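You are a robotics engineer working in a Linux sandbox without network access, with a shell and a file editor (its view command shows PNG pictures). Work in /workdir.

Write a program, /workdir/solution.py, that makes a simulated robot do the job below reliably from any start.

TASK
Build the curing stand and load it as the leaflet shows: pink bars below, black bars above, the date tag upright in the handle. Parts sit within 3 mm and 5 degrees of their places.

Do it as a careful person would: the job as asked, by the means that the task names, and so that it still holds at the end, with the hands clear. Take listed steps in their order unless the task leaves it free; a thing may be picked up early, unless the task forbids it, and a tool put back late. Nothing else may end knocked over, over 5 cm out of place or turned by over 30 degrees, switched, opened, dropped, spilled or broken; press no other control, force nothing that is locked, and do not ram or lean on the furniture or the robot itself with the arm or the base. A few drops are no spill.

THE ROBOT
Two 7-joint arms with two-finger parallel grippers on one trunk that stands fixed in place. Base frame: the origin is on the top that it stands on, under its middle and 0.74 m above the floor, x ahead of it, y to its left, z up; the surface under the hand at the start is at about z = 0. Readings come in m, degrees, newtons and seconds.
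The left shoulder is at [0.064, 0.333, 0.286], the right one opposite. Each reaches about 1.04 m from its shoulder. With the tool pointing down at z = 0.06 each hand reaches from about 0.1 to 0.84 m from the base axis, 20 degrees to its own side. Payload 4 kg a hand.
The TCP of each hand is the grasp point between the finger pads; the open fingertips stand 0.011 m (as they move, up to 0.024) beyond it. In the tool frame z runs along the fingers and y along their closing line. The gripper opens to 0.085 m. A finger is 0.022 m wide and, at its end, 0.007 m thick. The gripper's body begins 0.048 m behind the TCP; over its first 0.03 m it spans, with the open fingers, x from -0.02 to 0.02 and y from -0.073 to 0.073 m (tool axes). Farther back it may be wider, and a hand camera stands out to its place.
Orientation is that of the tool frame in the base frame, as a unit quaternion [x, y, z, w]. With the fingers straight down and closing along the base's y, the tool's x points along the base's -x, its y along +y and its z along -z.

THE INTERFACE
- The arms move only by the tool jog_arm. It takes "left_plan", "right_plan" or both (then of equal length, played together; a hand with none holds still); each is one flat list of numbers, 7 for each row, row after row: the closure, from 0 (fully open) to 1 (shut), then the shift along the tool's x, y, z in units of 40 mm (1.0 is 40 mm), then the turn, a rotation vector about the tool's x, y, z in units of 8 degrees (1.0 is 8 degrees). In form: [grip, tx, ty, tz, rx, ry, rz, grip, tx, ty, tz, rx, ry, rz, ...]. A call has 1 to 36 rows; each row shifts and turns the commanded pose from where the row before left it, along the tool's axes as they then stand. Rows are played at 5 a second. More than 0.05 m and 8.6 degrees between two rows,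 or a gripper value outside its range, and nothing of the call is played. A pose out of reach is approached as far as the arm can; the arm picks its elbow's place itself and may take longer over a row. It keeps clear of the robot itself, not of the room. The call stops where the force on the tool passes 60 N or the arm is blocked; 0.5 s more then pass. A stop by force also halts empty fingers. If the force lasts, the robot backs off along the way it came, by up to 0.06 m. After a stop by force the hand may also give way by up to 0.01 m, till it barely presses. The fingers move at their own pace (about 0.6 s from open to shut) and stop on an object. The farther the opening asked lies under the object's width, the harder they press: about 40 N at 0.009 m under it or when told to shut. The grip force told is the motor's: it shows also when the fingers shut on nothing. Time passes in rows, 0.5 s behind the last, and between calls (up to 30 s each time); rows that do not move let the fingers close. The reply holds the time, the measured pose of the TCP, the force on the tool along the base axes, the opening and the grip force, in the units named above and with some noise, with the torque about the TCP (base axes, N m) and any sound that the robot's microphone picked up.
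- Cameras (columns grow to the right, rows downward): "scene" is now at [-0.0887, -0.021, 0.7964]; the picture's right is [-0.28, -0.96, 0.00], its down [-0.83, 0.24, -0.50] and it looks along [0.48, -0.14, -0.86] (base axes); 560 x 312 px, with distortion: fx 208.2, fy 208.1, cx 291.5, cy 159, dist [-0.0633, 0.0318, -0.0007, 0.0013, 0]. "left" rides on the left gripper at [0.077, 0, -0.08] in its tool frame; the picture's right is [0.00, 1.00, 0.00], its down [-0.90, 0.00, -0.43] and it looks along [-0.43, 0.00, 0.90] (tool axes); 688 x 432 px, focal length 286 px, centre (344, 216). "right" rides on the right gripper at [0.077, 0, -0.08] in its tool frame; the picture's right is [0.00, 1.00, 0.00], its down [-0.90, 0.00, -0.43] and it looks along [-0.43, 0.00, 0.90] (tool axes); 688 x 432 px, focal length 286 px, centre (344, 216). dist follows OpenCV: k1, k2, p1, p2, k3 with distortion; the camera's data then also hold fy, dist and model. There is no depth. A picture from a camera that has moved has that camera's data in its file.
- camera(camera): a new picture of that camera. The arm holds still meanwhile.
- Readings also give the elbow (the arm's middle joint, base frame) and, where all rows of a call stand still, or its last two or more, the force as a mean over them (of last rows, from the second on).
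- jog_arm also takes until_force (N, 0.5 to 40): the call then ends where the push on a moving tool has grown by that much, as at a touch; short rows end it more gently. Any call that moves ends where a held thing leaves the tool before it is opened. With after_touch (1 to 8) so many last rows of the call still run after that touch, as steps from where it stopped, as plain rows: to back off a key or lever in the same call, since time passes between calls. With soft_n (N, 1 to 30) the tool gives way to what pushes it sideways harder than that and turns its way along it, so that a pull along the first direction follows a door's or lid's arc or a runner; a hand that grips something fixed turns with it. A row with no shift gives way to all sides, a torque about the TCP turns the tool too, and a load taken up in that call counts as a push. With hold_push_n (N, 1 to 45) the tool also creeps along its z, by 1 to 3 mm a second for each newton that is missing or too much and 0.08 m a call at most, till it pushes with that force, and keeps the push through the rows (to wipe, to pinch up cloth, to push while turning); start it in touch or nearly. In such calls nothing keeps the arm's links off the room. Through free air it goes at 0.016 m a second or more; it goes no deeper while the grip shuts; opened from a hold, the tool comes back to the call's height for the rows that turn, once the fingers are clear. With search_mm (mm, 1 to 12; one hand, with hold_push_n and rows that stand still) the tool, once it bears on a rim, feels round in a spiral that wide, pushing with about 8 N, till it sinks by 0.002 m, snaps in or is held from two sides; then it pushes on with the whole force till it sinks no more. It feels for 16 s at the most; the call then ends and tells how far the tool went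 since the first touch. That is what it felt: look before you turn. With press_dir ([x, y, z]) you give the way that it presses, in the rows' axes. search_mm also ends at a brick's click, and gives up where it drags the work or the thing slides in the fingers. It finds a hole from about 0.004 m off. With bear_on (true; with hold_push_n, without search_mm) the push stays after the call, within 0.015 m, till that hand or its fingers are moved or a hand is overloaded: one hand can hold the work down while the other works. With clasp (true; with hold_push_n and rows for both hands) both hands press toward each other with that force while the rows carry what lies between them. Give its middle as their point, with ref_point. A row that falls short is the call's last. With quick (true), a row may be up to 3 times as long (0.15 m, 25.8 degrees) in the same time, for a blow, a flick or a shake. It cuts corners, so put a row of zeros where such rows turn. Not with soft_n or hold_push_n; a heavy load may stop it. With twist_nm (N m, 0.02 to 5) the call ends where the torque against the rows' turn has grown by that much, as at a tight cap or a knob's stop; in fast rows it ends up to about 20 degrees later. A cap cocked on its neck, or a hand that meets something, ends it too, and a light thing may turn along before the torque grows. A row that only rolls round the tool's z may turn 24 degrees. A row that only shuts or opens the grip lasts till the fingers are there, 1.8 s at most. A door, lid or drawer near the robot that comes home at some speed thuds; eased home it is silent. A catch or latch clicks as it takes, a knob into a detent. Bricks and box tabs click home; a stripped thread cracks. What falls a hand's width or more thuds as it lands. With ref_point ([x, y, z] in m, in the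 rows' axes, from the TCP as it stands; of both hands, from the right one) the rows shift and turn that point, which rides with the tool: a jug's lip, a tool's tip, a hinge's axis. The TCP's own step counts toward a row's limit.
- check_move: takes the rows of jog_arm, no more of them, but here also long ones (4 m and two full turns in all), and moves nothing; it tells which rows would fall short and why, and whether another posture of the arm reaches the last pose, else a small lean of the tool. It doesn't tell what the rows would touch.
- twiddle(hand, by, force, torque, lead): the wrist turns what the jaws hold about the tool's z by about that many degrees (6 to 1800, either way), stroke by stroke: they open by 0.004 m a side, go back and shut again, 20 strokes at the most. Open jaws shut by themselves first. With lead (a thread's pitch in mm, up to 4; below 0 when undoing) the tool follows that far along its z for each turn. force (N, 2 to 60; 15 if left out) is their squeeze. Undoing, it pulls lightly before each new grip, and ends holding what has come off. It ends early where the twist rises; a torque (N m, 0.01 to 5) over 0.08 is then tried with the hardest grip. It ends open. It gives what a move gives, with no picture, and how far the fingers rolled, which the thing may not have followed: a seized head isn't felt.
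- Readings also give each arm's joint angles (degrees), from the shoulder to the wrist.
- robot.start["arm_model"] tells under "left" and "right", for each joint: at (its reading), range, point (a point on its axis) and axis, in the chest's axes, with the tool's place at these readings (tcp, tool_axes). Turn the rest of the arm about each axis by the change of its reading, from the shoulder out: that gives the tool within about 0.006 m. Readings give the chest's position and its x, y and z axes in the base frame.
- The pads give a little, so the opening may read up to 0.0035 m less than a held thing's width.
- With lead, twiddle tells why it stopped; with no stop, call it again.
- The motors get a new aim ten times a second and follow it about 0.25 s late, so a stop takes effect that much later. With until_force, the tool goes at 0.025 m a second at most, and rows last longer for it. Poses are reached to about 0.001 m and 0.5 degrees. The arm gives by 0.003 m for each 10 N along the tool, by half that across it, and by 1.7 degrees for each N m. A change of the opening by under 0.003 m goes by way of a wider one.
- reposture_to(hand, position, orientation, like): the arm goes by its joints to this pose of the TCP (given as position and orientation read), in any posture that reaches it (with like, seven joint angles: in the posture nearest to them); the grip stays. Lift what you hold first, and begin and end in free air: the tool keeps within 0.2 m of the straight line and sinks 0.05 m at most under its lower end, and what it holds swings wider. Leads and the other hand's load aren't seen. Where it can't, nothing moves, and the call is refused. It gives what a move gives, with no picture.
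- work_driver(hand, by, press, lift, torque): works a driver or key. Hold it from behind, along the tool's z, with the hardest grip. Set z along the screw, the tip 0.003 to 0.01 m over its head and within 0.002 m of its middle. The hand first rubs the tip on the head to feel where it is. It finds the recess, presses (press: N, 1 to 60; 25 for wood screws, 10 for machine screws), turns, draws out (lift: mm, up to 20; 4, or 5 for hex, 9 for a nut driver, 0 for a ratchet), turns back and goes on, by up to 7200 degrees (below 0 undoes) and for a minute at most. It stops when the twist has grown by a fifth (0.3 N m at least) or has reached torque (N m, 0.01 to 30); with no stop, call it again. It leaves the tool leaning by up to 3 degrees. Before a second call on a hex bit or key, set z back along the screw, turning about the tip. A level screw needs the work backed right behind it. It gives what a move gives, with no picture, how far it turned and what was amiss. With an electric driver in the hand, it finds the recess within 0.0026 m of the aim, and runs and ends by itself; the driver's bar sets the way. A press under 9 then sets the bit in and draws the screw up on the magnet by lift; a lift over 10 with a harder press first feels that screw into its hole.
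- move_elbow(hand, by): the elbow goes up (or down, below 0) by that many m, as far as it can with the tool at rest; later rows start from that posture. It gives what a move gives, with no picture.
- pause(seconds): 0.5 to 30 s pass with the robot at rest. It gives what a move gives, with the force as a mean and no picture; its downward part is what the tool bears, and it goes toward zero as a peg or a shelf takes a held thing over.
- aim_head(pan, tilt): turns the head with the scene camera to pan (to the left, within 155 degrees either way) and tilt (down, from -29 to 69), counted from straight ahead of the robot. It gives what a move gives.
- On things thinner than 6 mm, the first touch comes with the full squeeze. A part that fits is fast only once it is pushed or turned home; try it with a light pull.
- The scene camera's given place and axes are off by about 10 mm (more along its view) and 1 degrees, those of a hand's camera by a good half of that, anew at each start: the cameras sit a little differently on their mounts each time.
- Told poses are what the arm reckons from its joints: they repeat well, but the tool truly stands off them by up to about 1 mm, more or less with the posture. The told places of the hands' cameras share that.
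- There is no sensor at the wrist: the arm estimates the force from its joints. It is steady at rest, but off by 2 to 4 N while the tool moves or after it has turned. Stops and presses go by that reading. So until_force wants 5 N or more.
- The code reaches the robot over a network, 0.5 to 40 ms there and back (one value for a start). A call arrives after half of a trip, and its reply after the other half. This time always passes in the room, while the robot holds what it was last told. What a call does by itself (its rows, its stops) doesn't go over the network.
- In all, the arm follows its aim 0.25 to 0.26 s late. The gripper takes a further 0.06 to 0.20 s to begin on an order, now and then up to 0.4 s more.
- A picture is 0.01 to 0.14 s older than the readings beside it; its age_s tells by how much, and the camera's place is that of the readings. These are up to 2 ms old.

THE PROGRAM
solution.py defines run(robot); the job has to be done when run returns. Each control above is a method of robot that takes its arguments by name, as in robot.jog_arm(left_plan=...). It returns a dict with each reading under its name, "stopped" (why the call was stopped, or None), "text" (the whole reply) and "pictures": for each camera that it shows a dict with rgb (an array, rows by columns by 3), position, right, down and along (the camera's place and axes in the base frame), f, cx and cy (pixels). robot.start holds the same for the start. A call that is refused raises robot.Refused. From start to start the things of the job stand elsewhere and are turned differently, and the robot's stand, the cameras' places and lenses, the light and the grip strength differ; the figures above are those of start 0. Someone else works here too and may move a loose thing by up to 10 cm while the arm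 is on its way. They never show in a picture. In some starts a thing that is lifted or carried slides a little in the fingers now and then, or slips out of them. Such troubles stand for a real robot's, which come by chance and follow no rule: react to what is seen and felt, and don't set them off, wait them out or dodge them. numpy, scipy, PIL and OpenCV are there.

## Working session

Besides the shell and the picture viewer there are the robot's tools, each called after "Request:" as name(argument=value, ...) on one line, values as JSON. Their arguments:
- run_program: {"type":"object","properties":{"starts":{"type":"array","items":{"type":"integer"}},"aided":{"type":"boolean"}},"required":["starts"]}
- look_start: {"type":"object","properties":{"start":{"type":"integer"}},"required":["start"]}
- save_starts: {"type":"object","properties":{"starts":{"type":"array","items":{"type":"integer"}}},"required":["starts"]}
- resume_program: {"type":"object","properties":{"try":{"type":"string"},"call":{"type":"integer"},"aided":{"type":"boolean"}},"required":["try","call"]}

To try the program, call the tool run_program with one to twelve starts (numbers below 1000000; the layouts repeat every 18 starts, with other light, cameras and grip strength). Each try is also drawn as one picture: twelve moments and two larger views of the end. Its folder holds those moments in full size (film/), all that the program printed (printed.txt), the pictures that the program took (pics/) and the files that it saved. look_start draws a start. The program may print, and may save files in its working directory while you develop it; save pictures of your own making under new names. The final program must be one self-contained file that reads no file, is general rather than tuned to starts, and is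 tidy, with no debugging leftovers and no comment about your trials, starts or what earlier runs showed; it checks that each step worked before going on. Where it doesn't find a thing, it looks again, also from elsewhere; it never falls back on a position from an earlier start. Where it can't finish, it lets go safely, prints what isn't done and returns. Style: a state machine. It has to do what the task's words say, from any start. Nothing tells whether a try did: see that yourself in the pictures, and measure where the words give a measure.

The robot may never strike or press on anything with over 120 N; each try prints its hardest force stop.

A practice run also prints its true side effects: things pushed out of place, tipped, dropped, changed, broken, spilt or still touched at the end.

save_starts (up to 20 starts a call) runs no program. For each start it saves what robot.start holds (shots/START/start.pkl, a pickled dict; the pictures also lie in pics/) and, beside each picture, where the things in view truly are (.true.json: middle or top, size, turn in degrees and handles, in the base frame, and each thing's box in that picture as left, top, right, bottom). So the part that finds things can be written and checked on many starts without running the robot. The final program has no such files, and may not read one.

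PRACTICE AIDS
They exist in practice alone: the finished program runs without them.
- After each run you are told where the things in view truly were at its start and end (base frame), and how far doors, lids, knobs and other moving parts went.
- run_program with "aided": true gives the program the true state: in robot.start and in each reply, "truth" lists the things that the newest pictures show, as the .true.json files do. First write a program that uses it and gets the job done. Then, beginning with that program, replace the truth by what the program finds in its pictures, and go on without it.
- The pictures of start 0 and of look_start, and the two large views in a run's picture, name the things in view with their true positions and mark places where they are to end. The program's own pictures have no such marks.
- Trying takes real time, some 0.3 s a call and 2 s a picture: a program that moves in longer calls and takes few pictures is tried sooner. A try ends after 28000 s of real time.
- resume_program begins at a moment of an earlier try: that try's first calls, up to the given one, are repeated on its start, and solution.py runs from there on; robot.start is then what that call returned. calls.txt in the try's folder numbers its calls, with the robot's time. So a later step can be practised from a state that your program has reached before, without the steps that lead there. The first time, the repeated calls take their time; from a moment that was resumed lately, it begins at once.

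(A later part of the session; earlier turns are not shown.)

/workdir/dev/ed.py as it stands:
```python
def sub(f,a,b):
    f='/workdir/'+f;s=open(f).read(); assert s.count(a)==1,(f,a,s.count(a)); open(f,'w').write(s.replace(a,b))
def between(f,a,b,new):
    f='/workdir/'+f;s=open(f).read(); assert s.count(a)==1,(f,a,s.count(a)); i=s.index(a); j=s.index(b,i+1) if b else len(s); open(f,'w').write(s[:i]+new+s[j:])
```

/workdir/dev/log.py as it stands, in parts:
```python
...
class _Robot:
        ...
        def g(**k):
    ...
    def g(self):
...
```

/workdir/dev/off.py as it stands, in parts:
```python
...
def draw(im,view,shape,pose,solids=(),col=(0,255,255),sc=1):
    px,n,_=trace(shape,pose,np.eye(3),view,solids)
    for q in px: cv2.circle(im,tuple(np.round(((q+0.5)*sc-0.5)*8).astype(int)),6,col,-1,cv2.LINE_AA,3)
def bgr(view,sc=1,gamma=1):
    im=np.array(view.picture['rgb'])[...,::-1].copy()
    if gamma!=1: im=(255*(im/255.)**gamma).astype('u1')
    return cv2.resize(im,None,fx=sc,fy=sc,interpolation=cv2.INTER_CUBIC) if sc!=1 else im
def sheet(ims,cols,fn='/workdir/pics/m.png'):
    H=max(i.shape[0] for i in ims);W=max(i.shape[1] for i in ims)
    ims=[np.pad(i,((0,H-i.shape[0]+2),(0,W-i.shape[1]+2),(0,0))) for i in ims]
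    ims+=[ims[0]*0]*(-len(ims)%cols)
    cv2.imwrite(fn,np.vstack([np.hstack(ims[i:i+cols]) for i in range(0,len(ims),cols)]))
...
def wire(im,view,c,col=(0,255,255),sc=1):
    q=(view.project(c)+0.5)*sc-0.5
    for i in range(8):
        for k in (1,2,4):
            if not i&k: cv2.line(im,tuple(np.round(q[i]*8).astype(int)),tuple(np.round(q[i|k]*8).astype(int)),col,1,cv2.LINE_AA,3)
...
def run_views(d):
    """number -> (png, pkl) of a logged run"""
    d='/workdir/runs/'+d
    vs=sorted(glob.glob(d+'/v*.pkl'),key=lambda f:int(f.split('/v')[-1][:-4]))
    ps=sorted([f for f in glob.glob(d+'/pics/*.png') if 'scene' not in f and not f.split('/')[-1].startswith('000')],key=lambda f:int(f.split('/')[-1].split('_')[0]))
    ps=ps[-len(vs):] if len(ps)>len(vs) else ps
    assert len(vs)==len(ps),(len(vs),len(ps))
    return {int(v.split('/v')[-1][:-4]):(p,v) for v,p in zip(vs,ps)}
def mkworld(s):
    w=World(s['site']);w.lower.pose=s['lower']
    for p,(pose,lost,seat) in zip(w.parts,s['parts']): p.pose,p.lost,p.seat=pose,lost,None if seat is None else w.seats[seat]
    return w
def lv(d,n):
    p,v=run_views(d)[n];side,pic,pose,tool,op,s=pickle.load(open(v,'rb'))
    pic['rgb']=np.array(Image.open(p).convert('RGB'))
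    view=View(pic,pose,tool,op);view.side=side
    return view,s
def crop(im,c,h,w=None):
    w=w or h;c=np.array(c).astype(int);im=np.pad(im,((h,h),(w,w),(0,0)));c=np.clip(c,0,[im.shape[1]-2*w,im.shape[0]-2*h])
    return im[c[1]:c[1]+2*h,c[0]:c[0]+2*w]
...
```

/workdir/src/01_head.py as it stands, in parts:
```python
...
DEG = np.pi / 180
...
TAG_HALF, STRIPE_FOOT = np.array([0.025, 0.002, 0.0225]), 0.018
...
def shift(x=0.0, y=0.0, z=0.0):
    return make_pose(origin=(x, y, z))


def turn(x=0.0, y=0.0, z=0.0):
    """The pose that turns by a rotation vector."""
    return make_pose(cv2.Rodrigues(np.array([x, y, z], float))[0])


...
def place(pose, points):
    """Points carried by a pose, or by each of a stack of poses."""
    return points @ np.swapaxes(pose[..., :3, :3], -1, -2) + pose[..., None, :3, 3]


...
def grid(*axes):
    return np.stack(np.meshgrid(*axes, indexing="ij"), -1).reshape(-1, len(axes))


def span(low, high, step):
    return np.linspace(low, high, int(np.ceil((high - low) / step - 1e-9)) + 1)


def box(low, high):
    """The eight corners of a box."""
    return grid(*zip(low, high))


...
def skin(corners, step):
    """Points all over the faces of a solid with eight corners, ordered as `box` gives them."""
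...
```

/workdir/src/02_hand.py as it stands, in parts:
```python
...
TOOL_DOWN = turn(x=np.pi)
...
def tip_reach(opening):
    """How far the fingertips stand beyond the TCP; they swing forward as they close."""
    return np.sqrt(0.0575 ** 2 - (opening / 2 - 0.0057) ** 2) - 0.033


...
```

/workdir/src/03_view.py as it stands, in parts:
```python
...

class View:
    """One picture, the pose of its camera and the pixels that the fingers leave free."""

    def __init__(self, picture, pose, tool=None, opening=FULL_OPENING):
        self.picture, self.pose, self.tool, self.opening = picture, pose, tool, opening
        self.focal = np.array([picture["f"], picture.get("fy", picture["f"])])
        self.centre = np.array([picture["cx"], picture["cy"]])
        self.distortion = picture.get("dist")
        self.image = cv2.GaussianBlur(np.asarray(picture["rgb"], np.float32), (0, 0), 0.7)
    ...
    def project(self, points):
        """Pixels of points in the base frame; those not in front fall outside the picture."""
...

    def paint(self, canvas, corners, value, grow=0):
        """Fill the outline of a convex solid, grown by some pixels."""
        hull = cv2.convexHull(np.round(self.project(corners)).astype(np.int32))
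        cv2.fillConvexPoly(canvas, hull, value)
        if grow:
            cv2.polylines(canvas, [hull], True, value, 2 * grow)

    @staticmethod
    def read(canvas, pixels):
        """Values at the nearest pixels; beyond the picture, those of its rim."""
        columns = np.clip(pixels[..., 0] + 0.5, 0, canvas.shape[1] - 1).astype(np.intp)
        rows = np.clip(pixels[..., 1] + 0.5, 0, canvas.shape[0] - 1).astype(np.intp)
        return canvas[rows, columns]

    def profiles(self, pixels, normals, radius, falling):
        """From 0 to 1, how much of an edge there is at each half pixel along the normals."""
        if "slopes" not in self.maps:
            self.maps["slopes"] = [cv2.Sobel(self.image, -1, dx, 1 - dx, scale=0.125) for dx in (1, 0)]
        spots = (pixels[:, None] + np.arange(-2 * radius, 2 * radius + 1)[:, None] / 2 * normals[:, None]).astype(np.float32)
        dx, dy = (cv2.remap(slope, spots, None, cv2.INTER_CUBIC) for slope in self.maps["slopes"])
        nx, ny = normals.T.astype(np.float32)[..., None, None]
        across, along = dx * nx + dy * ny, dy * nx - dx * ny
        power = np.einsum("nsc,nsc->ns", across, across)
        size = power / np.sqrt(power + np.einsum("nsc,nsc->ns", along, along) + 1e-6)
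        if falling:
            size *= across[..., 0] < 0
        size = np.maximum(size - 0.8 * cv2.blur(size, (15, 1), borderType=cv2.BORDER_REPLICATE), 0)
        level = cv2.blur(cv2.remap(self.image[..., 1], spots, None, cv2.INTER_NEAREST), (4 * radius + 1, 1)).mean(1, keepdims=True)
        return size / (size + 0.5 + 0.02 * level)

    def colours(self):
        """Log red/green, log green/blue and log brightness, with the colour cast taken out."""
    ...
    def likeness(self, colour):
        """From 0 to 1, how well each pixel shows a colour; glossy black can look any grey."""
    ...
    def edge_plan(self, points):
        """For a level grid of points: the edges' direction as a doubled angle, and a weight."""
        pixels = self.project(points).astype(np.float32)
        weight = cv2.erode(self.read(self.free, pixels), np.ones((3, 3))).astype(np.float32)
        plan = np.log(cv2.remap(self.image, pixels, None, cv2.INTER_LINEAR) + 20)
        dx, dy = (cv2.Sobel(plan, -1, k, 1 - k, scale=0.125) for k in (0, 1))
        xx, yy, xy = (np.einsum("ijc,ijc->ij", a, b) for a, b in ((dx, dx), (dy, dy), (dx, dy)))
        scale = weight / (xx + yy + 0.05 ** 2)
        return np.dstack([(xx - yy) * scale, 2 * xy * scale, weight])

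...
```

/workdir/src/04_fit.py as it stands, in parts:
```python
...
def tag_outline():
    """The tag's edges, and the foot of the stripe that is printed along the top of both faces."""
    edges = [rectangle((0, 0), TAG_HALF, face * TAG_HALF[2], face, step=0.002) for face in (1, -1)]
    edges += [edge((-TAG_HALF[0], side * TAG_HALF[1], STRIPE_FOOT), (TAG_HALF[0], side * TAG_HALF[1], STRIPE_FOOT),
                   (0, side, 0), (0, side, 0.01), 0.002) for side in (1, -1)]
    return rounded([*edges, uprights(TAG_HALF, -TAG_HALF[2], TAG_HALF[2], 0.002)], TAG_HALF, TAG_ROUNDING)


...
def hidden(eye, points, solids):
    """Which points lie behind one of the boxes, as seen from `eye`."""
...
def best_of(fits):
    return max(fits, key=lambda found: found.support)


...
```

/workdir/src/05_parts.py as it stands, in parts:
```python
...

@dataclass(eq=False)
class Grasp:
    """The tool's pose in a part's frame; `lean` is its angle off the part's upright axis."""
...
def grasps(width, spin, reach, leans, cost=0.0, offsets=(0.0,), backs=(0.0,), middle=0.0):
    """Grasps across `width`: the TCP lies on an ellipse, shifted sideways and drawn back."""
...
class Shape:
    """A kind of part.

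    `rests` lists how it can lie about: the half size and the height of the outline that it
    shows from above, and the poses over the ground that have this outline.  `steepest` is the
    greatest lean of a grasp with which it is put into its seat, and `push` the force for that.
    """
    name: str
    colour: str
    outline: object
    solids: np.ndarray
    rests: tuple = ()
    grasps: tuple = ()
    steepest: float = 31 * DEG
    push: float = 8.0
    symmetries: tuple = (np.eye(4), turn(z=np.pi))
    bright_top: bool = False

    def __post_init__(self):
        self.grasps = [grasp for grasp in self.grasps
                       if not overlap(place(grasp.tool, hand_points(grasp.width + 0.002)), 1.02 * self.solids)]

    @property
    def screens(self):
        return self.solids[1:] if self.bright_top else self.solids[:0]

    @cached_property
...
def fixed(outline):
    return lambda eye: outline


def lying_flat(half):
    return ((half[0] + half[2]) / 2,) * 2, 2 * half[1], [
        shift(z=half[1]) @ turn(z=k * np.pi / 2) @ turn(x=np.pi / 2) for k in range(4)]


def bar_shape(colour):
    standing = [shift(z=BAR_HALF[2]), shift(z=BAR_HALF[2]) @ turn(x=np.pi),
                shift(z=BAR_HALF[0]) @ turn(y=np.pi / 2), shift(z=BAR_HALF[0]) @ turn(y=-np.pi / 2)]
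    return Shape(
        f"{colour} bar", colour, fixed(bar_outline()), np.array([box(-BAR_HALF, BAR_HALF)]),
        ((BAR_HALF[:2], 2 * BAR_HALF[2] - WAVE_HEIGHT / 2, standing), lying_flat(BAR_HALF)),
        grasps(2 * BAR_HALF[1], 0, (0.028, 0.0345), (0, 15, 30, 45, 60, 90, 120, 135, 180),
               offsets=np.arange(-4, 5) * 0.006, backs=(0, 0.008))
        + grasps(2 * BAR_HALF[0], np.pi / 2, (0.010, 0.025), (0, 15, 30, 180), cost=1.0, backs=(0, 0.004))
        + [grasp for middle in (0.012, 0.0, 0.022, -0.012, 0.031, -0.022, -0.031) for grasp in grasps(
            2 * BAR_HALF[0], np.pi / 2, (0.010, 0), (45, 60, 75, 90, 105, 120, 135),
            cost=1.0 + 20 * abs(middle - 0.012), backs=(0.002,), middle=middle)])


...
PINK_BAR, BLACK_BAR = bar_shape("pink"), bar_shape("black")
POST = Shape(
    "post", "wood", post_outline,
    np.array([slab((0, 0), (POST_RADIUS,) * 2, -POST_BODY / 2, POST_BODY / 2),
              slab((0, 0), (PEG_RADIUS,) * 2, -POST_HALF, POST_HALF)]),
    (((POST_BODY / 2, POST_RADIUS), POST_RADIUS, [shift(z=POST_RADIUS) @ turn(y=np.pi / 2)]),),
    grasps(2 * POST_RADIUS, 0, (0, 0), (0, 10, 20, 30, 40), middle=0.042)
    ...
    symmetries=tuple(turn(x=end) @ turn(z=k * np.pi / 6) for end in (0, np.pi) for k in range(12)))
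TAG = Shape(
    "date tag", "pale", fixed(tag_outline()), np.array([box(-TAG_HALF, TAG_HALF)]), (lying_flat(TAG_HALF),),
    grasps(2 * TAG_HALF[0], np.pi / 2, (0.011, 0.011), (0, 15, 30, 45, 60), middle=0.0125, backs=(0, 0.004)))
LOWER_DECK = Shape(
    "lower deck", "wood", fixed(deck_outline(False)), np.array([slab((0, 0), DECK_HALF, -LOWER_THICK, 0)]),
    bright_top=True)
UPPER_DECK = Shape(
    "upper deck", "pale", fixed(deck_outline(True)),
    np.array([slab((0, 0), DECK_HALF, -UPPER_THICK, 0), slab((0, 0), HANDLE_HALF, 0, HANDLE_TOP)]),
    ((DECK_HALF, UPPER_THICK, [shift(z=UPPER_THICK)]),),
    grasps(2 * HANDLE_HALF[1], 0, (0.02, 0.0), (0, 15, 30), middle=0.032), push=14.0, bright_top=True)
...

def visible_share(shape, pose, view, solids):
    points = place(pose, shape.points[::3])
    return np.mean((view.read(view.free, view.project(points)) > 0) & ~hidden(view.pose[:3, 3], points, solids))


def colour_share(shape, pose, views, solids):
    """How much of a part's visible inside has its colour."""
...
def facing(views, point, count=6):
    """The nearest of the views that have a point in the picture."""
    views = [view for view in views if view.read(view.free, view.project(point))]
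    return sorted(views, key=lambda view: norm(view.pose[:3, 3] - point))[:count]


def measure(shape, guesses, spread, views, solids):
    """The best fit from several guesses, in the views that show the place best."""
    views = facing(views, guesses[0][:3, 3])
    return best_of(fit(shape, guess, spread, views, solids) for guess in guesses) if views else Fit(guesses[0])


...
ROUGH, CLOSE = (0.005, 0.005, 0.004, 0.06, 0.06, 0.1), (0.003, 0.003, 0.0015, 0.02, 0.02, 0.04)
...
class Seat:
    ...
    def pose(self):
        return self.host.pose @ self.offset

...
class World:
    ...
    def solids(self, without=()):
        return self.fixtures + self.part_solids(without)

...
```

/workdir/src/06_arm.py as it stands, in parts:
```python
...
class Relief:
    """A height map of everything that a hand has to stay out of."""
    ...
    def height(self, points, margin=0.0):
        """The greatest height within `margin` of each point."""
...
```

View /workdir/pics/m.png

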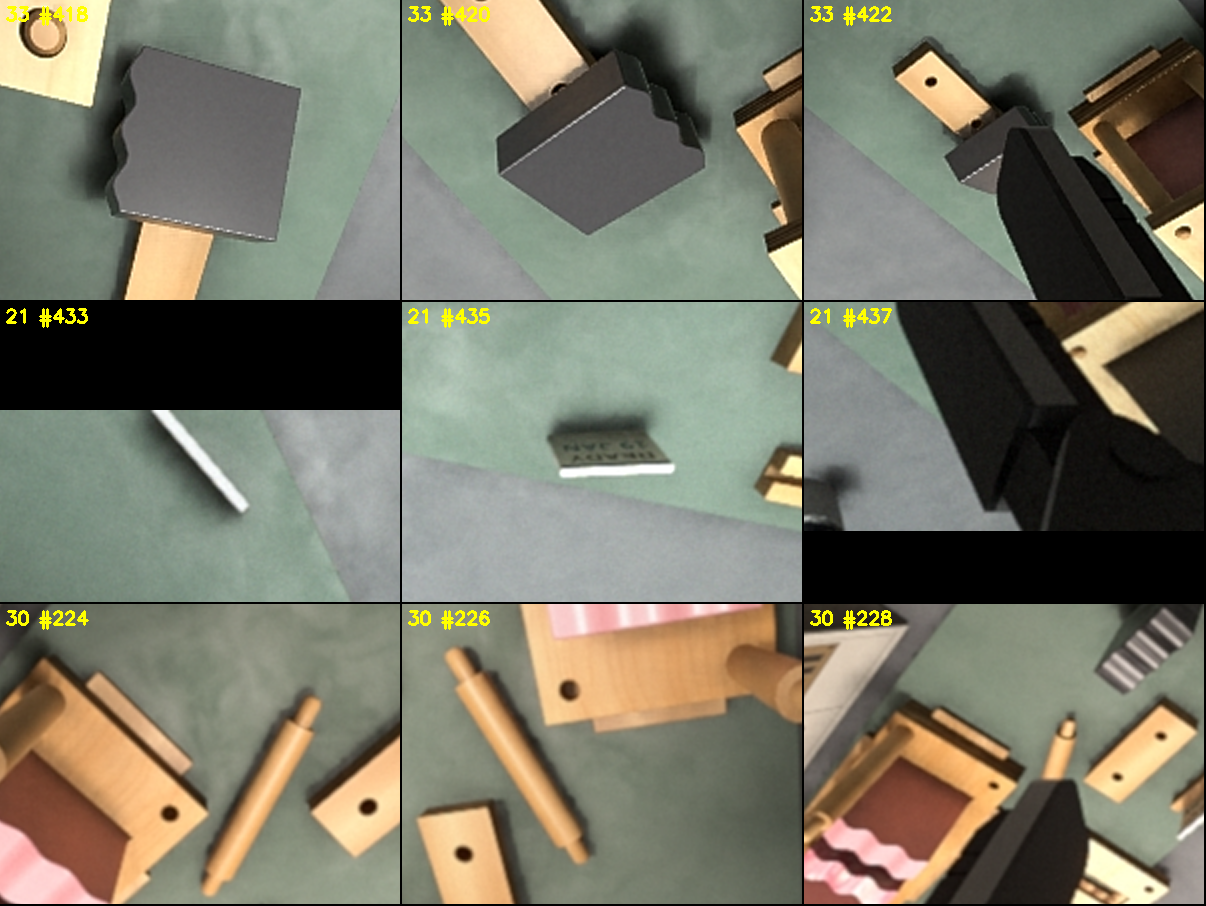

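```bash
cd /workdir/dev; cat > tum.py <<'E'
DIRECTIONS = 8
BOX_EDGES = np.array([(corner, corner + bit) for bit in (4, 2, 1) for corner in range(8) if not corner & bit])


def direction_of(lines):
    """Which of the directions each line between two pixels has."""
    along = lines[..., 1, :] - lines[..., 0, :]
    return np.round(np.arctan2(along[..., 1], along[..., 0]) * DIRECTIONS / np.pi).astype(np.intp) % DIRECTIONS


class Clues:
    """The edges in a view that no known thing accounts for, sorted by their direction."""

    def __init__(self, view, solids):
        self.view, self.solids = view, solids
        logs = np.log(view.image + 20)
        dx, dy = (cv2.Sobel(logs, -1, k, 1 - k, scale=0.125) for k in (1, 0))
        xx, yy, xy = (np.einsum("ijc,ijc->ij", a, b) for a, b in ((dx, dx), (dy, dy), (dx, dy)))
        scale = view.free / (xx + yy + 0.03 ** 2)
        self.edges = np.array([np.clip(1.6 * ((yy - xx) * np.cos(angle) - 2 * xy * np.sin(angle)) * scale - 0.6 * (xx + yy) * scale, 0, 1)
                               for angle in np.arange(DIRECTIONS) * 2 * np.pi / DIRECTIONS], np.float32)
        for corners in solids:
            lines = view.project(corners)[BOX_EDGES]
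            for line, direction in zip(np.round(lines).astype(int).tolist(), direction_of(lines)):
                for k in (-1, 0, 1):
                    cv2.line(self.edges[(direction + k) % DIRECTIONS], *line, 0, 5)
        self.near = None

    def widen(self, reach):
        """Let each edge count over some pixels around it; where edges crowd, they count less."""
        near = [cv2.GaussianBlur(cv2.dilate(edges, np.ones((reach | 1,) * 2)), (0, 0), 0.5 * reach) for edges in self.edges]
        self.near = np.array([255 * np.clip(level - 0.5 * cv2.blur(level, (41, 41)), 0, 1) for level in near], np.uint8)

    def judge(self, shape, poses):
        """For a stack of poses of a part's main box: how well its silhouette and colour show, and a weight."""
        view, corners = self.view, shape.solids[0].astype(np.float32)
        middle = corners.mean(0)
        eye = np.einsum("nij,ni->nj", poses[:, :3, :3], view.pose[:3, 3] - poses[:, :3, 3]) - middle
        outward = corners[BOX_EDGES].mean(1) - middle
        on_rim = (eye[:, None] * outward > outward ** 2 + 1e-12).sum(-1) == 1
        pixels = view.project(place(poses, corners)).astype(np.float32)
        lines = pixels[:, BOX_EDGES]
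        shares = np.float32([0.12, 0.37, 0.63, 0.88])[:, None]
        spots = lines[:, :, :1] * (1 - shares) + lines[:, :, 1:] * shares
        columns = np.clip(spots[..., 0] + 0.5, 0, view.free.shape[1] - 1).astype(np.intp)
        rows = np.clip(spots[..., 1] + 0.5, 0, view.free.shape[0] - 1).astype(np.intp)
        lengths = (np.sqrt(norm(lines[:, :, 1] - lines[:, :, 0], axis=-1)) * on_rim)[..., None]
        weights = lengths * view.free[rows, columns]
        total = 4 * lengths.sum((1, 2)) + 1e-9
        edges = (weights * self.near[direction_of(lines)[..., None], rows, columns]).sum((1, 2)) / (255 * total)
        colour = view.read(view.likeness(shape.colour), 0.55 * pixels + 0.45 * pixels.mean(1, keepdims=True)).mean(1)
        return edges * (0.4 + 0.6 * colour if shape is not TAG else 1), weights.sum((1, 2)) / total


def tumble(shape, views, solids, low, high, debug=None):
    """Likely poses of a part that may lie or lean anyhow: random ones, bred to fit the clues."""
    random, ground = np.random.default_rng(len(views)), Relief(solids)
    clues, middle = [Clues(view, solids) for view in views], shape.solids[0].mean(0)
    spots = grid(span(low[0], high[0], 0.006), span(low[1], high[1], 0.006))
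    spots = np.c_[spots, ground.height(spots) + 0.015]
    spots = spots[spots[:, 2] < 0.25]
    shown = np.array([clue.view.read(clue.view.free, clue.view.project(spots)) * ~hidden(clue.view.pose[:3, 3], spots, solids) for clue in clues])
    busy = np.array([clue.view.read(cv2.GaussianBlur(clue.edges.max(0), (0, 0), 12) * (0.3 + cv2.blur(clue.view.likeness(shape.colour), (15, 15)) if shape is not TAG else 1), clue.view.project(spots)) for clue in clues])
    odds = ((np.sqrt(busy) * shown).sum(0) / (shown.sum(0) + 0.7)) ** 5
    if debug is not None: debug['odds'] = spots, odds

    def judge(poses, reach, careful):
        scores, weights = np.zeros((2, len(poses)))
        for clue in clues:
            centres = place(poses, middle[None])[:, 0]
            some = np.nonzero(clue.view.read(np.pad(np.ones(np.subtract(clue.view.free.shape, 2), bool), 1), clue.view.project(centres)))[0]
            for first in range(0, len(some), 4000):
                batch = some[first:first + 4000]
                score, weight = clue.judge(shape, poses[batch])
                trust = np.minimum(0.35 / norm(centres[batch] - clue.view.pose[:3, 3], axis=1), 1) ** 2
                if careful:
                    trust *= ~hidden(clue.view.pose[:3, 3], centres[batch], solids)
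                scores[batch] += trust * score
                weights[batch] += trust * weight
        return scores / (weights + 0.7)

    count = 60000
    tilts = random.uniform(-np.pi / 4, np.pi / 4, (count, 2)) * (random.random((count, 2)) < (0.6, 0.25))
    axes = (Rotation.from_euler("ZXY", np.c_[random.uniform(0, 2 * np.pi, count), tilts])
            * Rotation.create_group("T" if shape is not UPPER_DECK else "C2")[random.integers(0, 12 if shape is not UPPER_DECK else 2, count)]).as_matrix()
    poses = np.tile(np.eye(4), (count, 1, 1))
    poses[:, :3, :3], poses[:, :3, 3] = axes, spots[random.choice(len(spots), count, p=odds / odds.sum())]
    points = place(poses, skin(shape.solids[0], 0.03))
    poses[:, 2, 3] += (ground.height(points) - points[..., 2]).max(1)
    size = norm(np.ptp(shape.solids[0], axis=0)) / 2
    for clue in clues: clue.widen(7)
    scores = judge(poses, 7, False)
    for keep, young, reach, step in ((1500, 12, 7, 0.005), (500, 24, 7, 0.004), (200, 40, 5, 0.003), (80, 60, 3, 0.002), (40, 80, 3, 0.001)):
        order = np.argsort(-scores)
        cells = np.round(poses[order, :3, 3] / 0.008).astype(int)
        poses = poses[order[np.sort(np.unique(cells, axis=0, return_index=True)[1])[:keep]]]
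        if debug is not None: debug.setdefault('stages', []).append(poses)
        for clue in clues: clue.widen(reach)
        brood = np.repeat(poses[:, None], young, 1)
        steps = random.normal(size=(len(poses), young, 6)) * step * (np.arange(young) > 0)[:, None]
        brood[..., :3, :3] = Rotation.from_rotvec(steps[..., 3:].reshape(-1, 3) * 1.5 / size).as_matrix().reshape(-1, young, 3, 3) @ brood[..., :3, :3]
        brood[..., :3, 3] += steps[..., :3]
        scores = judge(brood.reshape(-1, 4, 4), reach, True).reshape(-1, young)
        poses, scores = brood[np.arange(len(poses)), scores.argmax(1)], scores.max(1)
    order = np.argsort(-scores)
    return poses[order], scores[order]
E
cat > t_tum.py <<'E'
from off import *
import off
exec(open('tum.py').read(),off.__dict__)
from off import *
CASES=(('023_start33',BLACK_BAR,(0.324,0.25,0.038),414),('023_start21',TAG,(0.249,-0.055,0.032),431),('023_start30',POST,(0.365,-0.2,0.018),222),('022_start21',BLACK_BAR,(0.443,-0.007,0.177),416))
ims=[]
for d,shape,pt,n0 in CASES:
  for nv in (2,6):
    ns=[n for n in run_views(d) if n>n0][:nv]
    vs=[lv(d,n)[0] for n in ns];w=mkworld(lv(d,ns[-1])[1])
    if d=='022_start21': w.upper.lost=False
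    t0=time.time();dbg={}
    lo,hi=(np.array(pt)-(0.25,0.15,0),np.array(pt)+(0.15,0.25,0)) if nv==2 else w.table
    P,S=tumble(shape,vs,w.solids(),lo,hi,dbg)
    t1=time.time()
    print(d,nv,'%.1fs'%(t1-t0),'rank by stage',[int(np.argmax(norm(p[:,:3,3]-pt,axis=1)<0.012)) if (norm(p[:,:3,3]-pt,axis=1)<0.012).any() else None for p in dbg['stages']+[P]])
    print('   ',' '.join('%.2f@%.0f'%(s,1000*norm(p[:3,3]-pt)) for p,s in zip(P[:8],S)))
    v=facing(vs,np.array(pt))[0];im=bgr(v,2)
    for p,c in zip(P[:3][::-1],((255,0,0),(0,255,0),(0,255,255))): wire(im,v,place(p,shape.solids[0]),c,2)
    ims.append(crop(im,2*v.project(np.array(pt)),130,150))
sheet(ims,4)
E
python t_tum.py
```

```text
023_start33 2 2.1s rank by stage [2, 0, 0, 0, 0, 0]
    0.30@3 0.27@10 0.27@5 0.26@17 0.25@7 0.23@5 0.23@33 0.22@36
023_start33 6 5.7s rank by stage [1, 0, 0, 0, 1, 0]
    0.36@10 0.33@10 0.30@6 0.28@14 0.27@12 0.27@2 0.27@6 0.26@33
023_start21 2 1.8s rank by stage [0, 0, 0, 0, 0, 0]
    0.46@5 0.44@3 0.43@6 0.42@11 0.40@229 0.39@135 0.39@15 0.39@12
023_start21 6 5.5s rank by stage [0, 0, 0, 0, 0, 0]
    0.45@8 0.45@5 0.44@4 0.43@8 0.40@25 0.40@13 0.39@10 0.39@19
023_start30 2 2.0s rank by stage [0, 0, 1, 0, 0, 1]
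    0.36@24 0.36@4 0.35@11 0.35@24 0.35@15 0.35@14 0.34@26 0.34@4
023_start30 6 6.0s rank by stage [1, 0, 0, 0, 0, 0]
    0.40@6 0.39@11 0.39@7 0.39@12 0.39@8 0.39@17 0.38@23 0.38@13
022_start21 2 2.3s rank by stage [62, 57, 43, 0, 0, 0]
    0.24@4 0.21@97 0.21@154 0.21@130 0.21@142 0.21@37 0.20@52 0.20@13
022_start21 6 5.1s rank by stage [235, 82, 70, 11, 3, 0]
    0.24@8 0.21@18 0.21@357 0.21@18 0.21@385 0.20@347 0.20@345 0.20@367
```

View /workdir/pics/m.png

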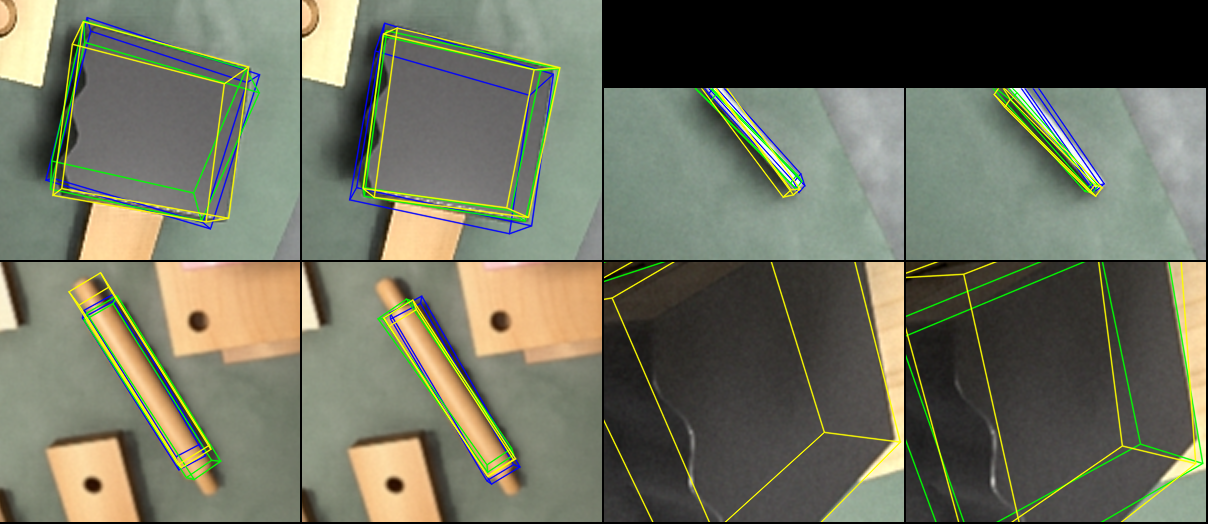

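```bash
cd /workdir/dev; python - <<'E'
from ed import *
f='src/05_parts.py'
sub(f,'''    greatest lean of a grasp with which it is put into its seat, and `push` the force for that.
''','''    greatest lean of a grasp with which it is put into its seat, and `push` the force for that.
    `lookalikes` are the turns that leave its box about the same, and `tint` tells how far its
    colour can be relied on.
''')
sub(f,'''    bright_top: bool = False

''','''    lookalikes: tuple = (np.eye(4),)
    tint: float = 0.6
    bright_top: bool = False

''')
sub(f,'''def lying_flat(half):
    return ((half[0] + half[2]) / 2,) * 2, 2 * half[1], [
        shift(z=half[1]) @ turn(z=k * np.pi / 2) @ turn(x=np.pi / 2) for k in range(4)]
''','''QUARTER_TURNS = tuple(turn(y=k * np.pi / 2) for k in range(4))


def lying_flat(half):
    return ((half[0] + half[2]) / 2,) * 2, 2 * half[1], [
        shift(z=half[1]) @ turn(x=np.pi / 2) @ quarter for quarter in QUARTER_TURNS]
''')
sub(f,'''backs=(0.002,), middle=middle)])
''','''backs=(0.002,), middle=middle)],
        lookalikes=QUARTER_TURNS)
''')
between(f,'TAG = Shape(','LOWER_DECK = Shape(','''TAG = Shape(
    "date tag", "pale", fixed(tag_outline()), np.array([box(-TAG_HALF, TAG_HALF)]), (lying_flat(TAG_HALF),),
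    grasps(2 * TAG_HALF[0], np.pi / 2, (0.011, 0.011), (0, 15, 30, 45, 60), middle=0.0125, backs=(0, 0.004))
    + grasps(2 * TAG_HALF[0], np.pi / 2, (0.011, 0.011), (135, 150, 180), middle=-0.0125, cost=1.0)
    + tip_grasps(2 * TAG_HALF[0], np.pi / 2, (45, 60, 75, 90, 105, 120, 135), (0.014, 0.0))
    + [replace(grasp, tool=quarter @ grasp.tool, lean=np.pi / 2) for quarter in QUARTER_TURNS[1::2]
       for grasp in grasps(2 * TAG_HALF[2], np.pi / 2, (0.011, 0.011), (0, 30, 45), middle=0.015, cost=1.0)],
    steepest=46 * DEG, lookalikes=QUARTER_TURNS, tint=0.0)
''')
sub(f,'''@dataclass(eq=False)
class Shape:''','''def tip_grasps(width, spin, leans, middles):
    """Grasps for a thin part that lies flat: the fingertips reach just past its middle plane."""
    return [Grasp(turn(z=spin) @ shift(-0.0008 * np.sign(lean), 0, middle) @ turn(y=lean)
                  @ shift(-0.011 * np.sign(np.round(np.sin(2 * lean), 3)), 0, tip_reach(width)) @ TOOL_DOWN,
                  width, abs(lean), 3.0 + 50 * abs(middle - middles[0]))
            for lean in DEG * np.unique([leans, np.negative(leans)]) for middle in middles]


@dataclass(eq=False)
class Shape:''')
sub(f,'''def visible_share(''','''DIRECTIONS = 8
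BOX_EDGES = np.array([(corner, corner + bit) for bit in (4, 2, 1) for corner in range(8) if not corner & bit])


def direction_of(lines):
    """Which of the directions each line between two pixels comes nearest to."""
    along = lines[..., 1, :] - lines[..., 0, :]
    return np.round(np.arctan2(along[..., 1], along[..., 0]) * DIRECTIONS / np.pi).astype(np.intp) % DIRECTIONS


class Clues:
    """Signs of a lost part in one view: its colour, and the edges that no known solid accounts for."""

    def __init__(self, shape, view, solids):
        self.view, self.solids, self.corners, self.near = view, solids, shape.solids[0], None
        self.colour = 1 - shape.tint + shape.tint * view.likeness(shape.colour)
        (xx, yy, xy), self.edges = slope_products(np.log(view.image + 20)), []
        for angle in np.arange(DIRECTIONS) * 2 * np.pi / DIRECTIONS:
            aligned = 1.6 * ((xx - yy) * np.cos(angle) - 2 * xy * np.sin(angle)) - 0.6 * (xx + yy)
            self.edges.append((255 * view.free * np.maximum(aligned, 0) / (xx + yy + 0.03 ** 2)).astype(np.uint8))
        for line in view.project(np.array(solids))[:, BOX_EDGES].reshape(-1, 2, 2):
            for direction in (direction_of(line) + np.arange(-1, 2)) % DIRECTIONS:
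                cv2.line(self.edges[direction], *np.round(line).astype(int).tolist(), 0, 5)

    def sees(self, points):
        seen = self.view.read(self.view.free, self.view.project(points)) > 0
        seen[seen] = ~hidden(self.view.pose[:3, 3], points[seen], self.solids)
        return seen

    def density(self, points):
        crowd = cv2.GaussianBlur(np.max(self.edges, 0) * self.colour, (0, 0), 12)
        return self.view.read(crowd, self.view.project(points))

    def widen(self, reach):
        """Let each edge count over some pixels around it; where edges crowd, they count less."""
        near = [cv2.GaussianBlur(cv2.dilate(edges, np.ones((reach, reach))), (0, 0), reach / 2) for edges in self.edges]
        self.near = np.array([cv2.subtract(level, cv2.blur(level, (41, 41)) // 2) for level in near])

    def judge(self, poses):
        """For each pose of the part: how well its silhouette and colour show, and how much of it is in view."""
        view, middle = self.view, self.corners.mean(0)
        eye = np.einsum("nij,ni->nj", poses[:, :3, :3], view.pose[:3, 3] - poses[:, :3, 3]) - middle
        outward = self.corners[BOX_EDGES].mean(1) - middle
        on_rim = (eye[:, None] * outward > outward ** 2 + 1e-12).sum(-1) == 1
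        pixels = view.project(place(poses, self.corners)).astype(np.float32)
        lines, shares = pixels[:, BOX_EDGES], np.float32([[0.12], [0.37], [0.63], [0.88]])
        rows, columns = view.indices(view.free, lines[:, :, :1] * (1 - shares) + lines[:, :, 1:] * shares)
        weights = np.sqrt(norm(lines[:, :, 1] - lines[:, :, 0], axis=-1)) * on_rim
        weights = view.free[rows, columns] * (weights / (4 * weights.sum(1, keepdims=True) + 1e-9))[..., None]
        edges = (weights * self.near[direction_of(lines)[..., None], rows, columns]).sum((1, 2))
        colour = view.read(self.colour, 0.55 * pixels + 0.45 * pixels.mean(1, keepdims=True)).mean(1)
        trust = np.minimum(0.35 / norm(eye, axis=1), 1) ** 2
        return trust * edges * colour, trust * weights.sum((1, 2))


def scatter(shape, clues, ground, low, high, random, count=80000):
    """Random poses of a part that touch the ground, most of them where the clues crowd."""
    spots = grid(span(low[0], high[0], 0.006), span(low[1], high[1], 0.006))
    spots = np.c_[spots, np.minimum(ground.height(spots), 0.24) + 0.015]
    seen = np.array([clue.sees(spots) for clue in clues])
    odds = ((seen * np.sqrt([clue.density(spots) for clue in clues])).sum(0) / (seen.sum(0) + 0.7)) ** 5 + 1e-9
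    tilts = random.uniform(-np.pi / 4, np.pi / 4, (count, 2)) * (random.random((count, 2)) < (0.6, 0.25))
    faces = np.array([np.roll(np.eye(3), k, 0) for k in range(1 if shape is UPPER_DECK else 3)])
    poses = np.tile(np.eye(4), (count, 1, 1))
    poses[:, :3, :3] = (Rotation.from_euler("ZXY", np.c_[random.uniform(0, 2 * np.pi, count), tilts]).as_matrix()
                        @ faces[random.integers(len(faces), size=count)])
    poses[:, :3, 3] = spots[random.choice(len(spots), count, p=odds / odds.sum())]
    points = place(poses, skin(shape.solids[0], 0.04))
    poses[:, 2, 3] += (ground.height(points) - points[..., 2]).max(1)
    return poses


def tumbled(shape, views, solids, low, high):
    """Likely poses of a part that may lie or lean anyhow, best first: random ones, bred to fit the clues."""
    random, clues = np.random.default_rng(len(views)), [Clues(shape, view, solids) for view in views]
    broods = scatter(shape, clues, Relief(solids), low, high, random)[:, None]
    size = norm(np.ptp(shape.solids[0], axis=0)) / 3
    for reach, kept, young, step in ((7, 1500, 12, 0.005), (7, 500, 24, 0.004), (7, 200, 40, 0.003),
                                     (5, 80, 60, 0.002), (3, 40, 80, 0.001), (3, 12, 1, 0.0)):
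        sums = np.zeros((2, *broods.shape[:2]))
        for clue in clues:
            clue.widen(reach)
            seen = np.nonzero(clue.sees(broods[:, 0, :3, 3]))[0]
            for batch in np.array_split(seen, len(seen) // 4000 + 1):
                sums[:, batch] += np.reshape(clue.judge(broods[batch].reshape(-1, 4, 4)), sums[:, batch].shape)
        scores = sums[0] / (sums[1] + 0.7)
        best = broods[np.arange(len(broods)), scores.argmax(1)][np.argsort(-scores.max(1))]
        firsts = np.sort(np.unique(np.round(best[:, :3, 3] / 0.008), axis=0, return_index=True)[1])[:kept]
        broods = np.repeat(best[firsts, None], young, 1)
        steps = random.normal(size=(len(firsts), young, 6)) * step * (np.arange(young) > 0)[:, None]
        turns = Rotation.from_rotvec(steps[..., 3:].reshape(-1, 3) / size).as_matrix().reshape(-1, young, 3, 3)
        broods[..., :3, :3], broods[..., :3, 3] = turns @ broods[..., :3, :3], broods[..., :3, 3] + steps[..., :3]
    return broods[:, 0]


def visible_share(''')
f='src/03_view.py'
between(f,'''    @staticmethod
    def read(''','''    def profiles(''','''    @staticmethod
    def indices(canvas, pixels):
        """Rows and columns of the nearest pixels; beyond the picture, those of its rim."""
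        return (np.clip(pixels[..., 1] + 0.5, 0, canvas.shape[0] - 1).astype(np.intp),
                np.clip(pixels[..., 0] + 0.5, 0, canvas.shape[1] - 1).astype(np.intp))

    @staticmethod
    def read(canvas, pixels):
        return canvas[View.indices(canvas, pixels)]

''')
sub(f,'''        plan = np.log(cv2.remap(self.image, pixels, None, cv2.INTER_LINEAR) + 20)
        dx, dy = (cv2.Sobel(plan, -1, k, 1 - k, scale=0.125) for k in (0, 1))
        xx, yy, xy = (np.einsum("ijc,ijc->ij", a, b) for a, b in ((dx, dx), (dy, dy), (dx, dy)))
''','''        xx, yy, xy = slope_products(np.log(cv2.remap(self.image, pixels, None, cv2.INTER_LINEAR) + 20))
''')
sub(f,'''class View:''','''def slope_products(image):
    """The squared slopes along an image's first and second index, and their product, over all colours."""
    first, second = (cv2.Sobel(image, -1, k, 1 - k, scale=0.125) for k in (0, 1))
    return [np.einsum("ijc,ijc->ij", a, b) for a, b in ((first, first), (second, second), (first, second))]


class View:''')
E
cat > t_tum.py <<'E'
from off import *
CASES=(('023_start33',BLACK_BAR,(0.324,0.25,0.038),414),('023_start21',TAG,(0.249,-0.055,0.032),431),('023_start30',POST,(0.365,-0.2,0.018),222),('022_start21',BLACK_BAR,(0.443,-0.007,0.177),416))
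ims=[]
WIDE=(0.006,0.006,0.006,0.13,0.13,0.13)
for d,shape,pt,n0 in CASES:
  for nv in (2,6):
    ns=[n for n in run_views(d) if n>n0][:nv]
    vs=[lv(d,n)[0] for n in ns];w=mkworld(lv(d,ns[-1])[1])
    if d=='022_start21': w.upper.lost=False
    t0=time.time()
    lo,hi=(np.array(pt)-(0.25,0.15,0),np.array(pt)+(0.15,0.25,0)) if nv==2 else w.table
    P=tumbled(shape,vs,w.solids(),lo,hi)
    t1=time.time()
    F=[measure(shape,[p@l for l in shape.lookalikes],WIDE,vs,w.solids()) for p in P]
    print(d,nv,'%.1fs %.1fs'%(t1-t0,time.time()-t1),' '.join('%.2f@%.0f'%(f.support,1000*norm(f.pose[:3,3]-pt)) for f in F))
    f=best_of(F);print('    variants',['%.2f'%measure(shape,[f.pose@l],ROUGH,vs,w.solids()).support for l in shape.lookalikes],'up',f.pose[2,:3],'n',f.count,'col %.2f'%colour_share(shape,f.pose,vs,w.solids()))
    v=facing(vs,np.array(pt))[0];im=bgr(v,2)
    draw(im,v,shape,f.pose,w.solids(),sc=2)
    ims.append(crop(im,2*v.project(np.array(pt)),130,150))
sheet(ims,4)
print(len(TAG.grasps),[(round(g.lean/DEG),round(g.width*1000)) for g in TAG.grasps][18:])
E
python t_tum.py
```

```text
023_start33 2 2.3s 2.1s 0.79@1 0.79@1 0.79@1 0.29@34 0.38@20 0.29@24 0.37@35 0.29@14 0.33@20 0.24@190 0.37@28 0.35@17
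    variants ['0.79', '0.37', '0.54', '0.38'] up [0.42 0.91 0.01] n 233 col 0.48
023_start33 6 5.1s 4.9s 0.79@1 0.40@18 0.80@1 0.79@1 0.33@13 0.28@35 0.32@166 0.28@9 0.35@22 0.28@34 0.20@243 0.21@255
    variants ['0.80', '0.45', '0.57', '0.45'] up [0.42 0.91 0.01] n 617 col 0.50
023_start21 2 2.4s 1.9s 0.64@2 0.64@2 0.60@10 0.64@2 0.64@3 0.63@1 0.60@11 0.74@22 0.53@12 0.42@25 0.73@133 0.70@129
    variants ['0.74', '0.67', '0.74', '0.67'] up [-0.79  0.42 -0.45] n 100 col 0.94
023_start21 6 5.9s 4.0s 0.58@2 0.54@2 0.57@3 0.56@2 0.40@12 0.52@3 0.35@21 0.48@8 0.51@2 0.44@24 0.38@4 0.53@207
    variants ['0.59', '0.53', '0.57', '0.48'] up [ 0.06 -0.08  1.  ] n 520 col 0.24
023_start30 2 3.0s 0.9s 0.44@10 0.35@32 0.45@7 0.51@1 0.34@20 0.37@17 0.32@16 0.39@42 0.30@25 0.36@33 0.31@15 0.38@31
    variants ['0.51'] up [ 0.94 -0.35 -0.01] n 242 col 0.98
023_start30 6 6.6s 1.9s 0.51@1 0.51@1 0.32@14 0.33@22 0.31@16 0.31@20 0.32@21 0.34@15 0.34@46 0.35@15 0.33@22 0.34@32
    variants ['0.51'] up [-0.21  0.98  0.  ] n 572 col 0.98
022_start21 2 2.5s 2.3s 0.67@1 0.25@68 0.40@114 0.39@140 0.34@137 0.49@2 0.40@144 0.49@132 0.51@145 0.31@55 0.39@138 0.42@116
    variants ['0.68', '0.33', '0.53', '0.45'] up [0.   0.74 0.67] n 250 col 0.80
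022_start21 6 4.3s 2.9s 0.35@13 0.28@347 0.28@369 0.38@332 0.34@22 0.37@354 0.26@58 0.35@351 0.34@358 0.39@137 0.36@81 0.53@1
    variants ['0.65', '0.35', '0.57', '0.48'] up [0.02 0.73 0.69] n 383 col 0.78
62 [(180, 50), (150, 50), (135, 50), (135, 50), (150, 50), (180, 50), (135, 50), (135, 50), (120, 50), (120, 50), (105, 50), (105, 50), (90, 50), (90, 50), (75, 50), (75, 50), (60, 50), (60, 50), (45, 50), (45, 50), (45, 50), (45, 50), (60, 50), (60, 50), (75, 50), (75, 50), (90, 50), (90, 50), (105, 50), (105, 50), (120, 50), (120, 50), (135, 50), (135, 50), (90, 45), (90, 45), (90, 45), (90, 45), (90, 45), (90, 45), (90, 45), (90, 45), (90, 45), (90, 45)]
```

View /workdir/pics/m.png

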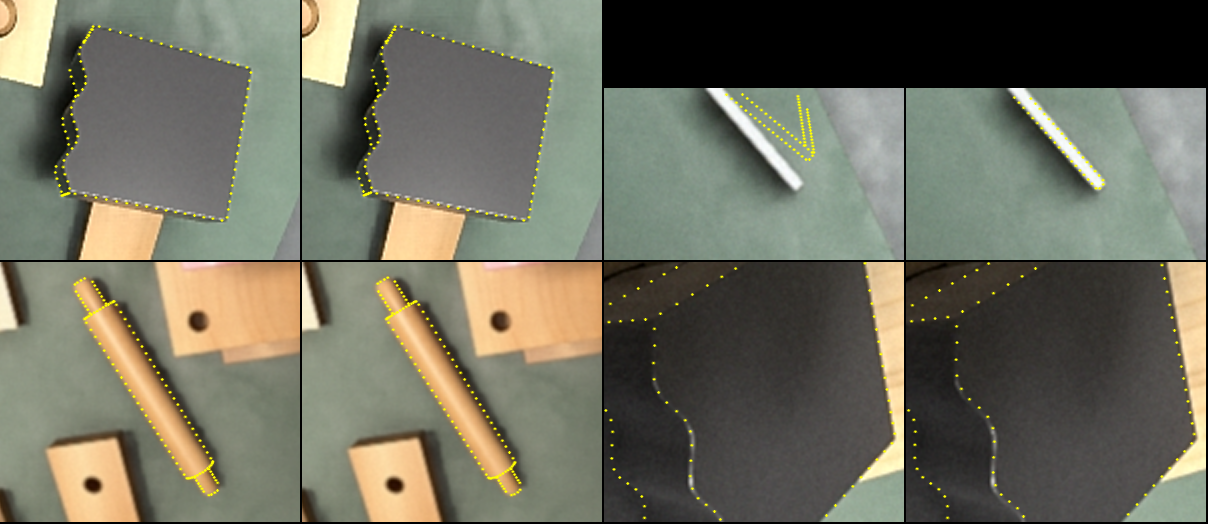

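```bash
cd /workdir; sed -n '573,660p' runs/023_start30/log.txt | grep -v "^   #.*jog_arm.*rows=[0-9]* *p=" | sed 's/  */ /g; s/ sig \[[^]]*\]//' | cut -c1-170 | head -60
```

```text
 -> post 11 right cost 6.7 lean 75 width 18 depth 16 from [ 365.06 -200.64 18.44] to [ 399.31 -165.2 83.42] cpu 0.2
APPROACH (#248)
 #250 look right
 fit post s=0.60 n=112 d [ 0.26 -0.28 -0.03 0.01 0. -0.02] at [ 365.32 -200.93 18.4 ]
 fit date tag s=0.68 n=127 d [ 1.22 -0.41 0.02 -0.1 0.11 0.24] at [ 249.48 -277.31 35.07]
GRASP (#250)
 #254 494s jog_arm r rows=6 {'until_force': 12} p=[ 375.9 -229.1 38.6] F=[ 0. -0. 0.] w=39.6 g=0 J=[-10 36 -19 126 -9 24 112]
 err [ 0.23 -0.18 -0.38 -0.12 -0.13 0.21]
 #256 look right
 fit0 post s=0.65 n=82 d [-0.89 -0.02 0.36 0.03 0. -0.1 ] at [ 365.74 -201.1 17.92]
 fit0 post s=0.65 n=82 d [-0.89 -0.02 0.36 0.03 0. -0.1 ] at [ 365.74 -201.1 17.92]
 fit post s=0.66 n=82 d [-0.89 -0.02 0.36 0.03 0. -0.1 ] at [ 365.74 -201.1 17.92]
CARRY (#257)
ALIGN (#258)
 #259 look right
 fit0 post s=0.67 n=82 d [-0.03 -0. 0.47 0. -0.51 -0. ] at [ 399. -165.18 206.79]
 fit0 post s=0.67 n=82 d [-0.92 -0.02 0.8 0.02 -0.46 -0.07] at [ 399.01 -165.2 206.8 ]
 fit post s=0.67 n=82 d [-0.03 -0. 0.47 0. -0.51 -0. ] at [ 399. -165.18 206.79]
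 fit lower deck s=0.00 n=0 d [0. 0. 0. 0. 0. 0.] at [442.28 -30.18 33.43]
 #261 look right
 fit0 post s=0.61 n=82 d [-0.04 0.09 -0.14 0.01 0.32 -0.05] at [ 399.56 -165.22 110.79]
 fit0 post s=0.52 n=86 d [-0.01 0.08 0.2 0.03 -0.85 -0.1 ] at [ 399.91 -165.84 110.01]
 fit post s=0.61 n=82 d [-0.04 0.09 -0.14 0.01 0.32 -0.05] at [ 399.56 -165.22 110.79]
 fit lower deck s=0.87 n=38 d [ 0.19 -0.31 -0.19 0.04 -0.04 0.1 ] at [442.47 -30.49 33.24]
INSERT (#261)
 #262 508s jog_arm r rows=3 {'until_force': 14.0} p=[ 408.9 -183.4 137.2] F=[ 1. -1. -0.] w=17.2 g=20 J=[ -8 60 7 92 -48 98 -17]
 err [-0.62 0.27 -0.62 0.09 0.15 0.41]
 #263 509s jog_arm r rows=3 {'until_force': 14.0} p=[ 409.7 -183.7 133.8] F=[ 0. -0. 0.] w=17.2 g=20 J=[ -9 61 7 92 -48 98 -17]
 err [-0.19 0.05 -1.01 0.25 0.35 0.13]
 #264 510s jog_arm r rows=3 {'until_force': 14.0} p=[ 409.9 -183.5 131.6] F=[-0. 1. -2.] w=17.2 g=20 J=[ -9 61 7 92 -48 98 -16]
 err [ 0.03 0.2 -0.33 0.23 -0.02 0.17]
 #265 512s jog_arm r rows=11 {'until_force': 14.0} p=[ 409.8 -183.8 112.7] F=[ 0. -3. 13.] w=17.2 g=21 J=[ -9 63 6 91 -48 96 -15]
 err [-0.1 -0.07 5.08 0.4 0.19 0.25]
 #266 look right
 fit0 post s=0.65 n=71 d [-0.12 0.02 0.43 -0.01 -0.84 0.05] at [ 398.83 -165.1 83.05]
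 fit0 post s=0.67 n=67 d [-1.1 0.07 0.98 0. -0.69 -0. ] at [ 398.91 -165.19 83.11]
 fit post s=0.65 n=71 d [-0.12 0.02 0.43 -0.01 -0.84 0.05] at [ 398.83 -165.1 83.05]
 left [-0.4 0. -0.31 0.58 0.47 -0.03] tool dz -0.5
RELEASE (#266)
CHECK (#268)
 #271 look right
 fit lower deck s=0.92 n=12 d [ 0.14 -0.02 -0.08 0.01 -0. 0.03] at [442.42 -30.2 33.35]
 fit post s=0.52 n=82 d [-0.69 -0.42 -0.09 0.12 -0.18 -0. ] at [ 398.62 -165.62 83.33]
 !! Setback('the post is not where it was put')
RECOVER (#271)
CHOOSE (#273)
SEARCH (#273)
 #275 look right
 #277 look right
 fit upper deck s=0.82 n=422 d [ 1.17 -0.47 -0.04 -0.1 0.41 0.09] at [254.72 -2.83 22.1 ]
 fit black bar s=0.71 n=103 d [ 0.07 -0.07 -0.07 -0.03 0.05 -0.05] at [ 394.92 -403.93 50.01]
 fit post s=0.74 n=91 d [ 0.52 -0.14 0.04 -0.01 0.2 0. ] at [484.5 105.22 83.52]
 fit pink bar s=0.80 n=89 d [ 1.07 0.01 -0.06 0.5 -0.13 -0.05] at [443.49 15.65 69.08]
 lost [] cpu 0.8
CHOOSE (#277)
 -> upper deck 0 right cost 0.1 lean 0 width 14 depth 16 from [253.55 -2.36 22.15] to [442.33 -30.21 145.43] cpu 0.2
APPROACH (#277)
 #279 look right
 fit upper deck s=0.75 n=474 d [ 0.82 -0.54 -0.05 -0.09 -0.19 0.04] at [254.37 -2.9 22.1 ]
GRASP (#279)
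```

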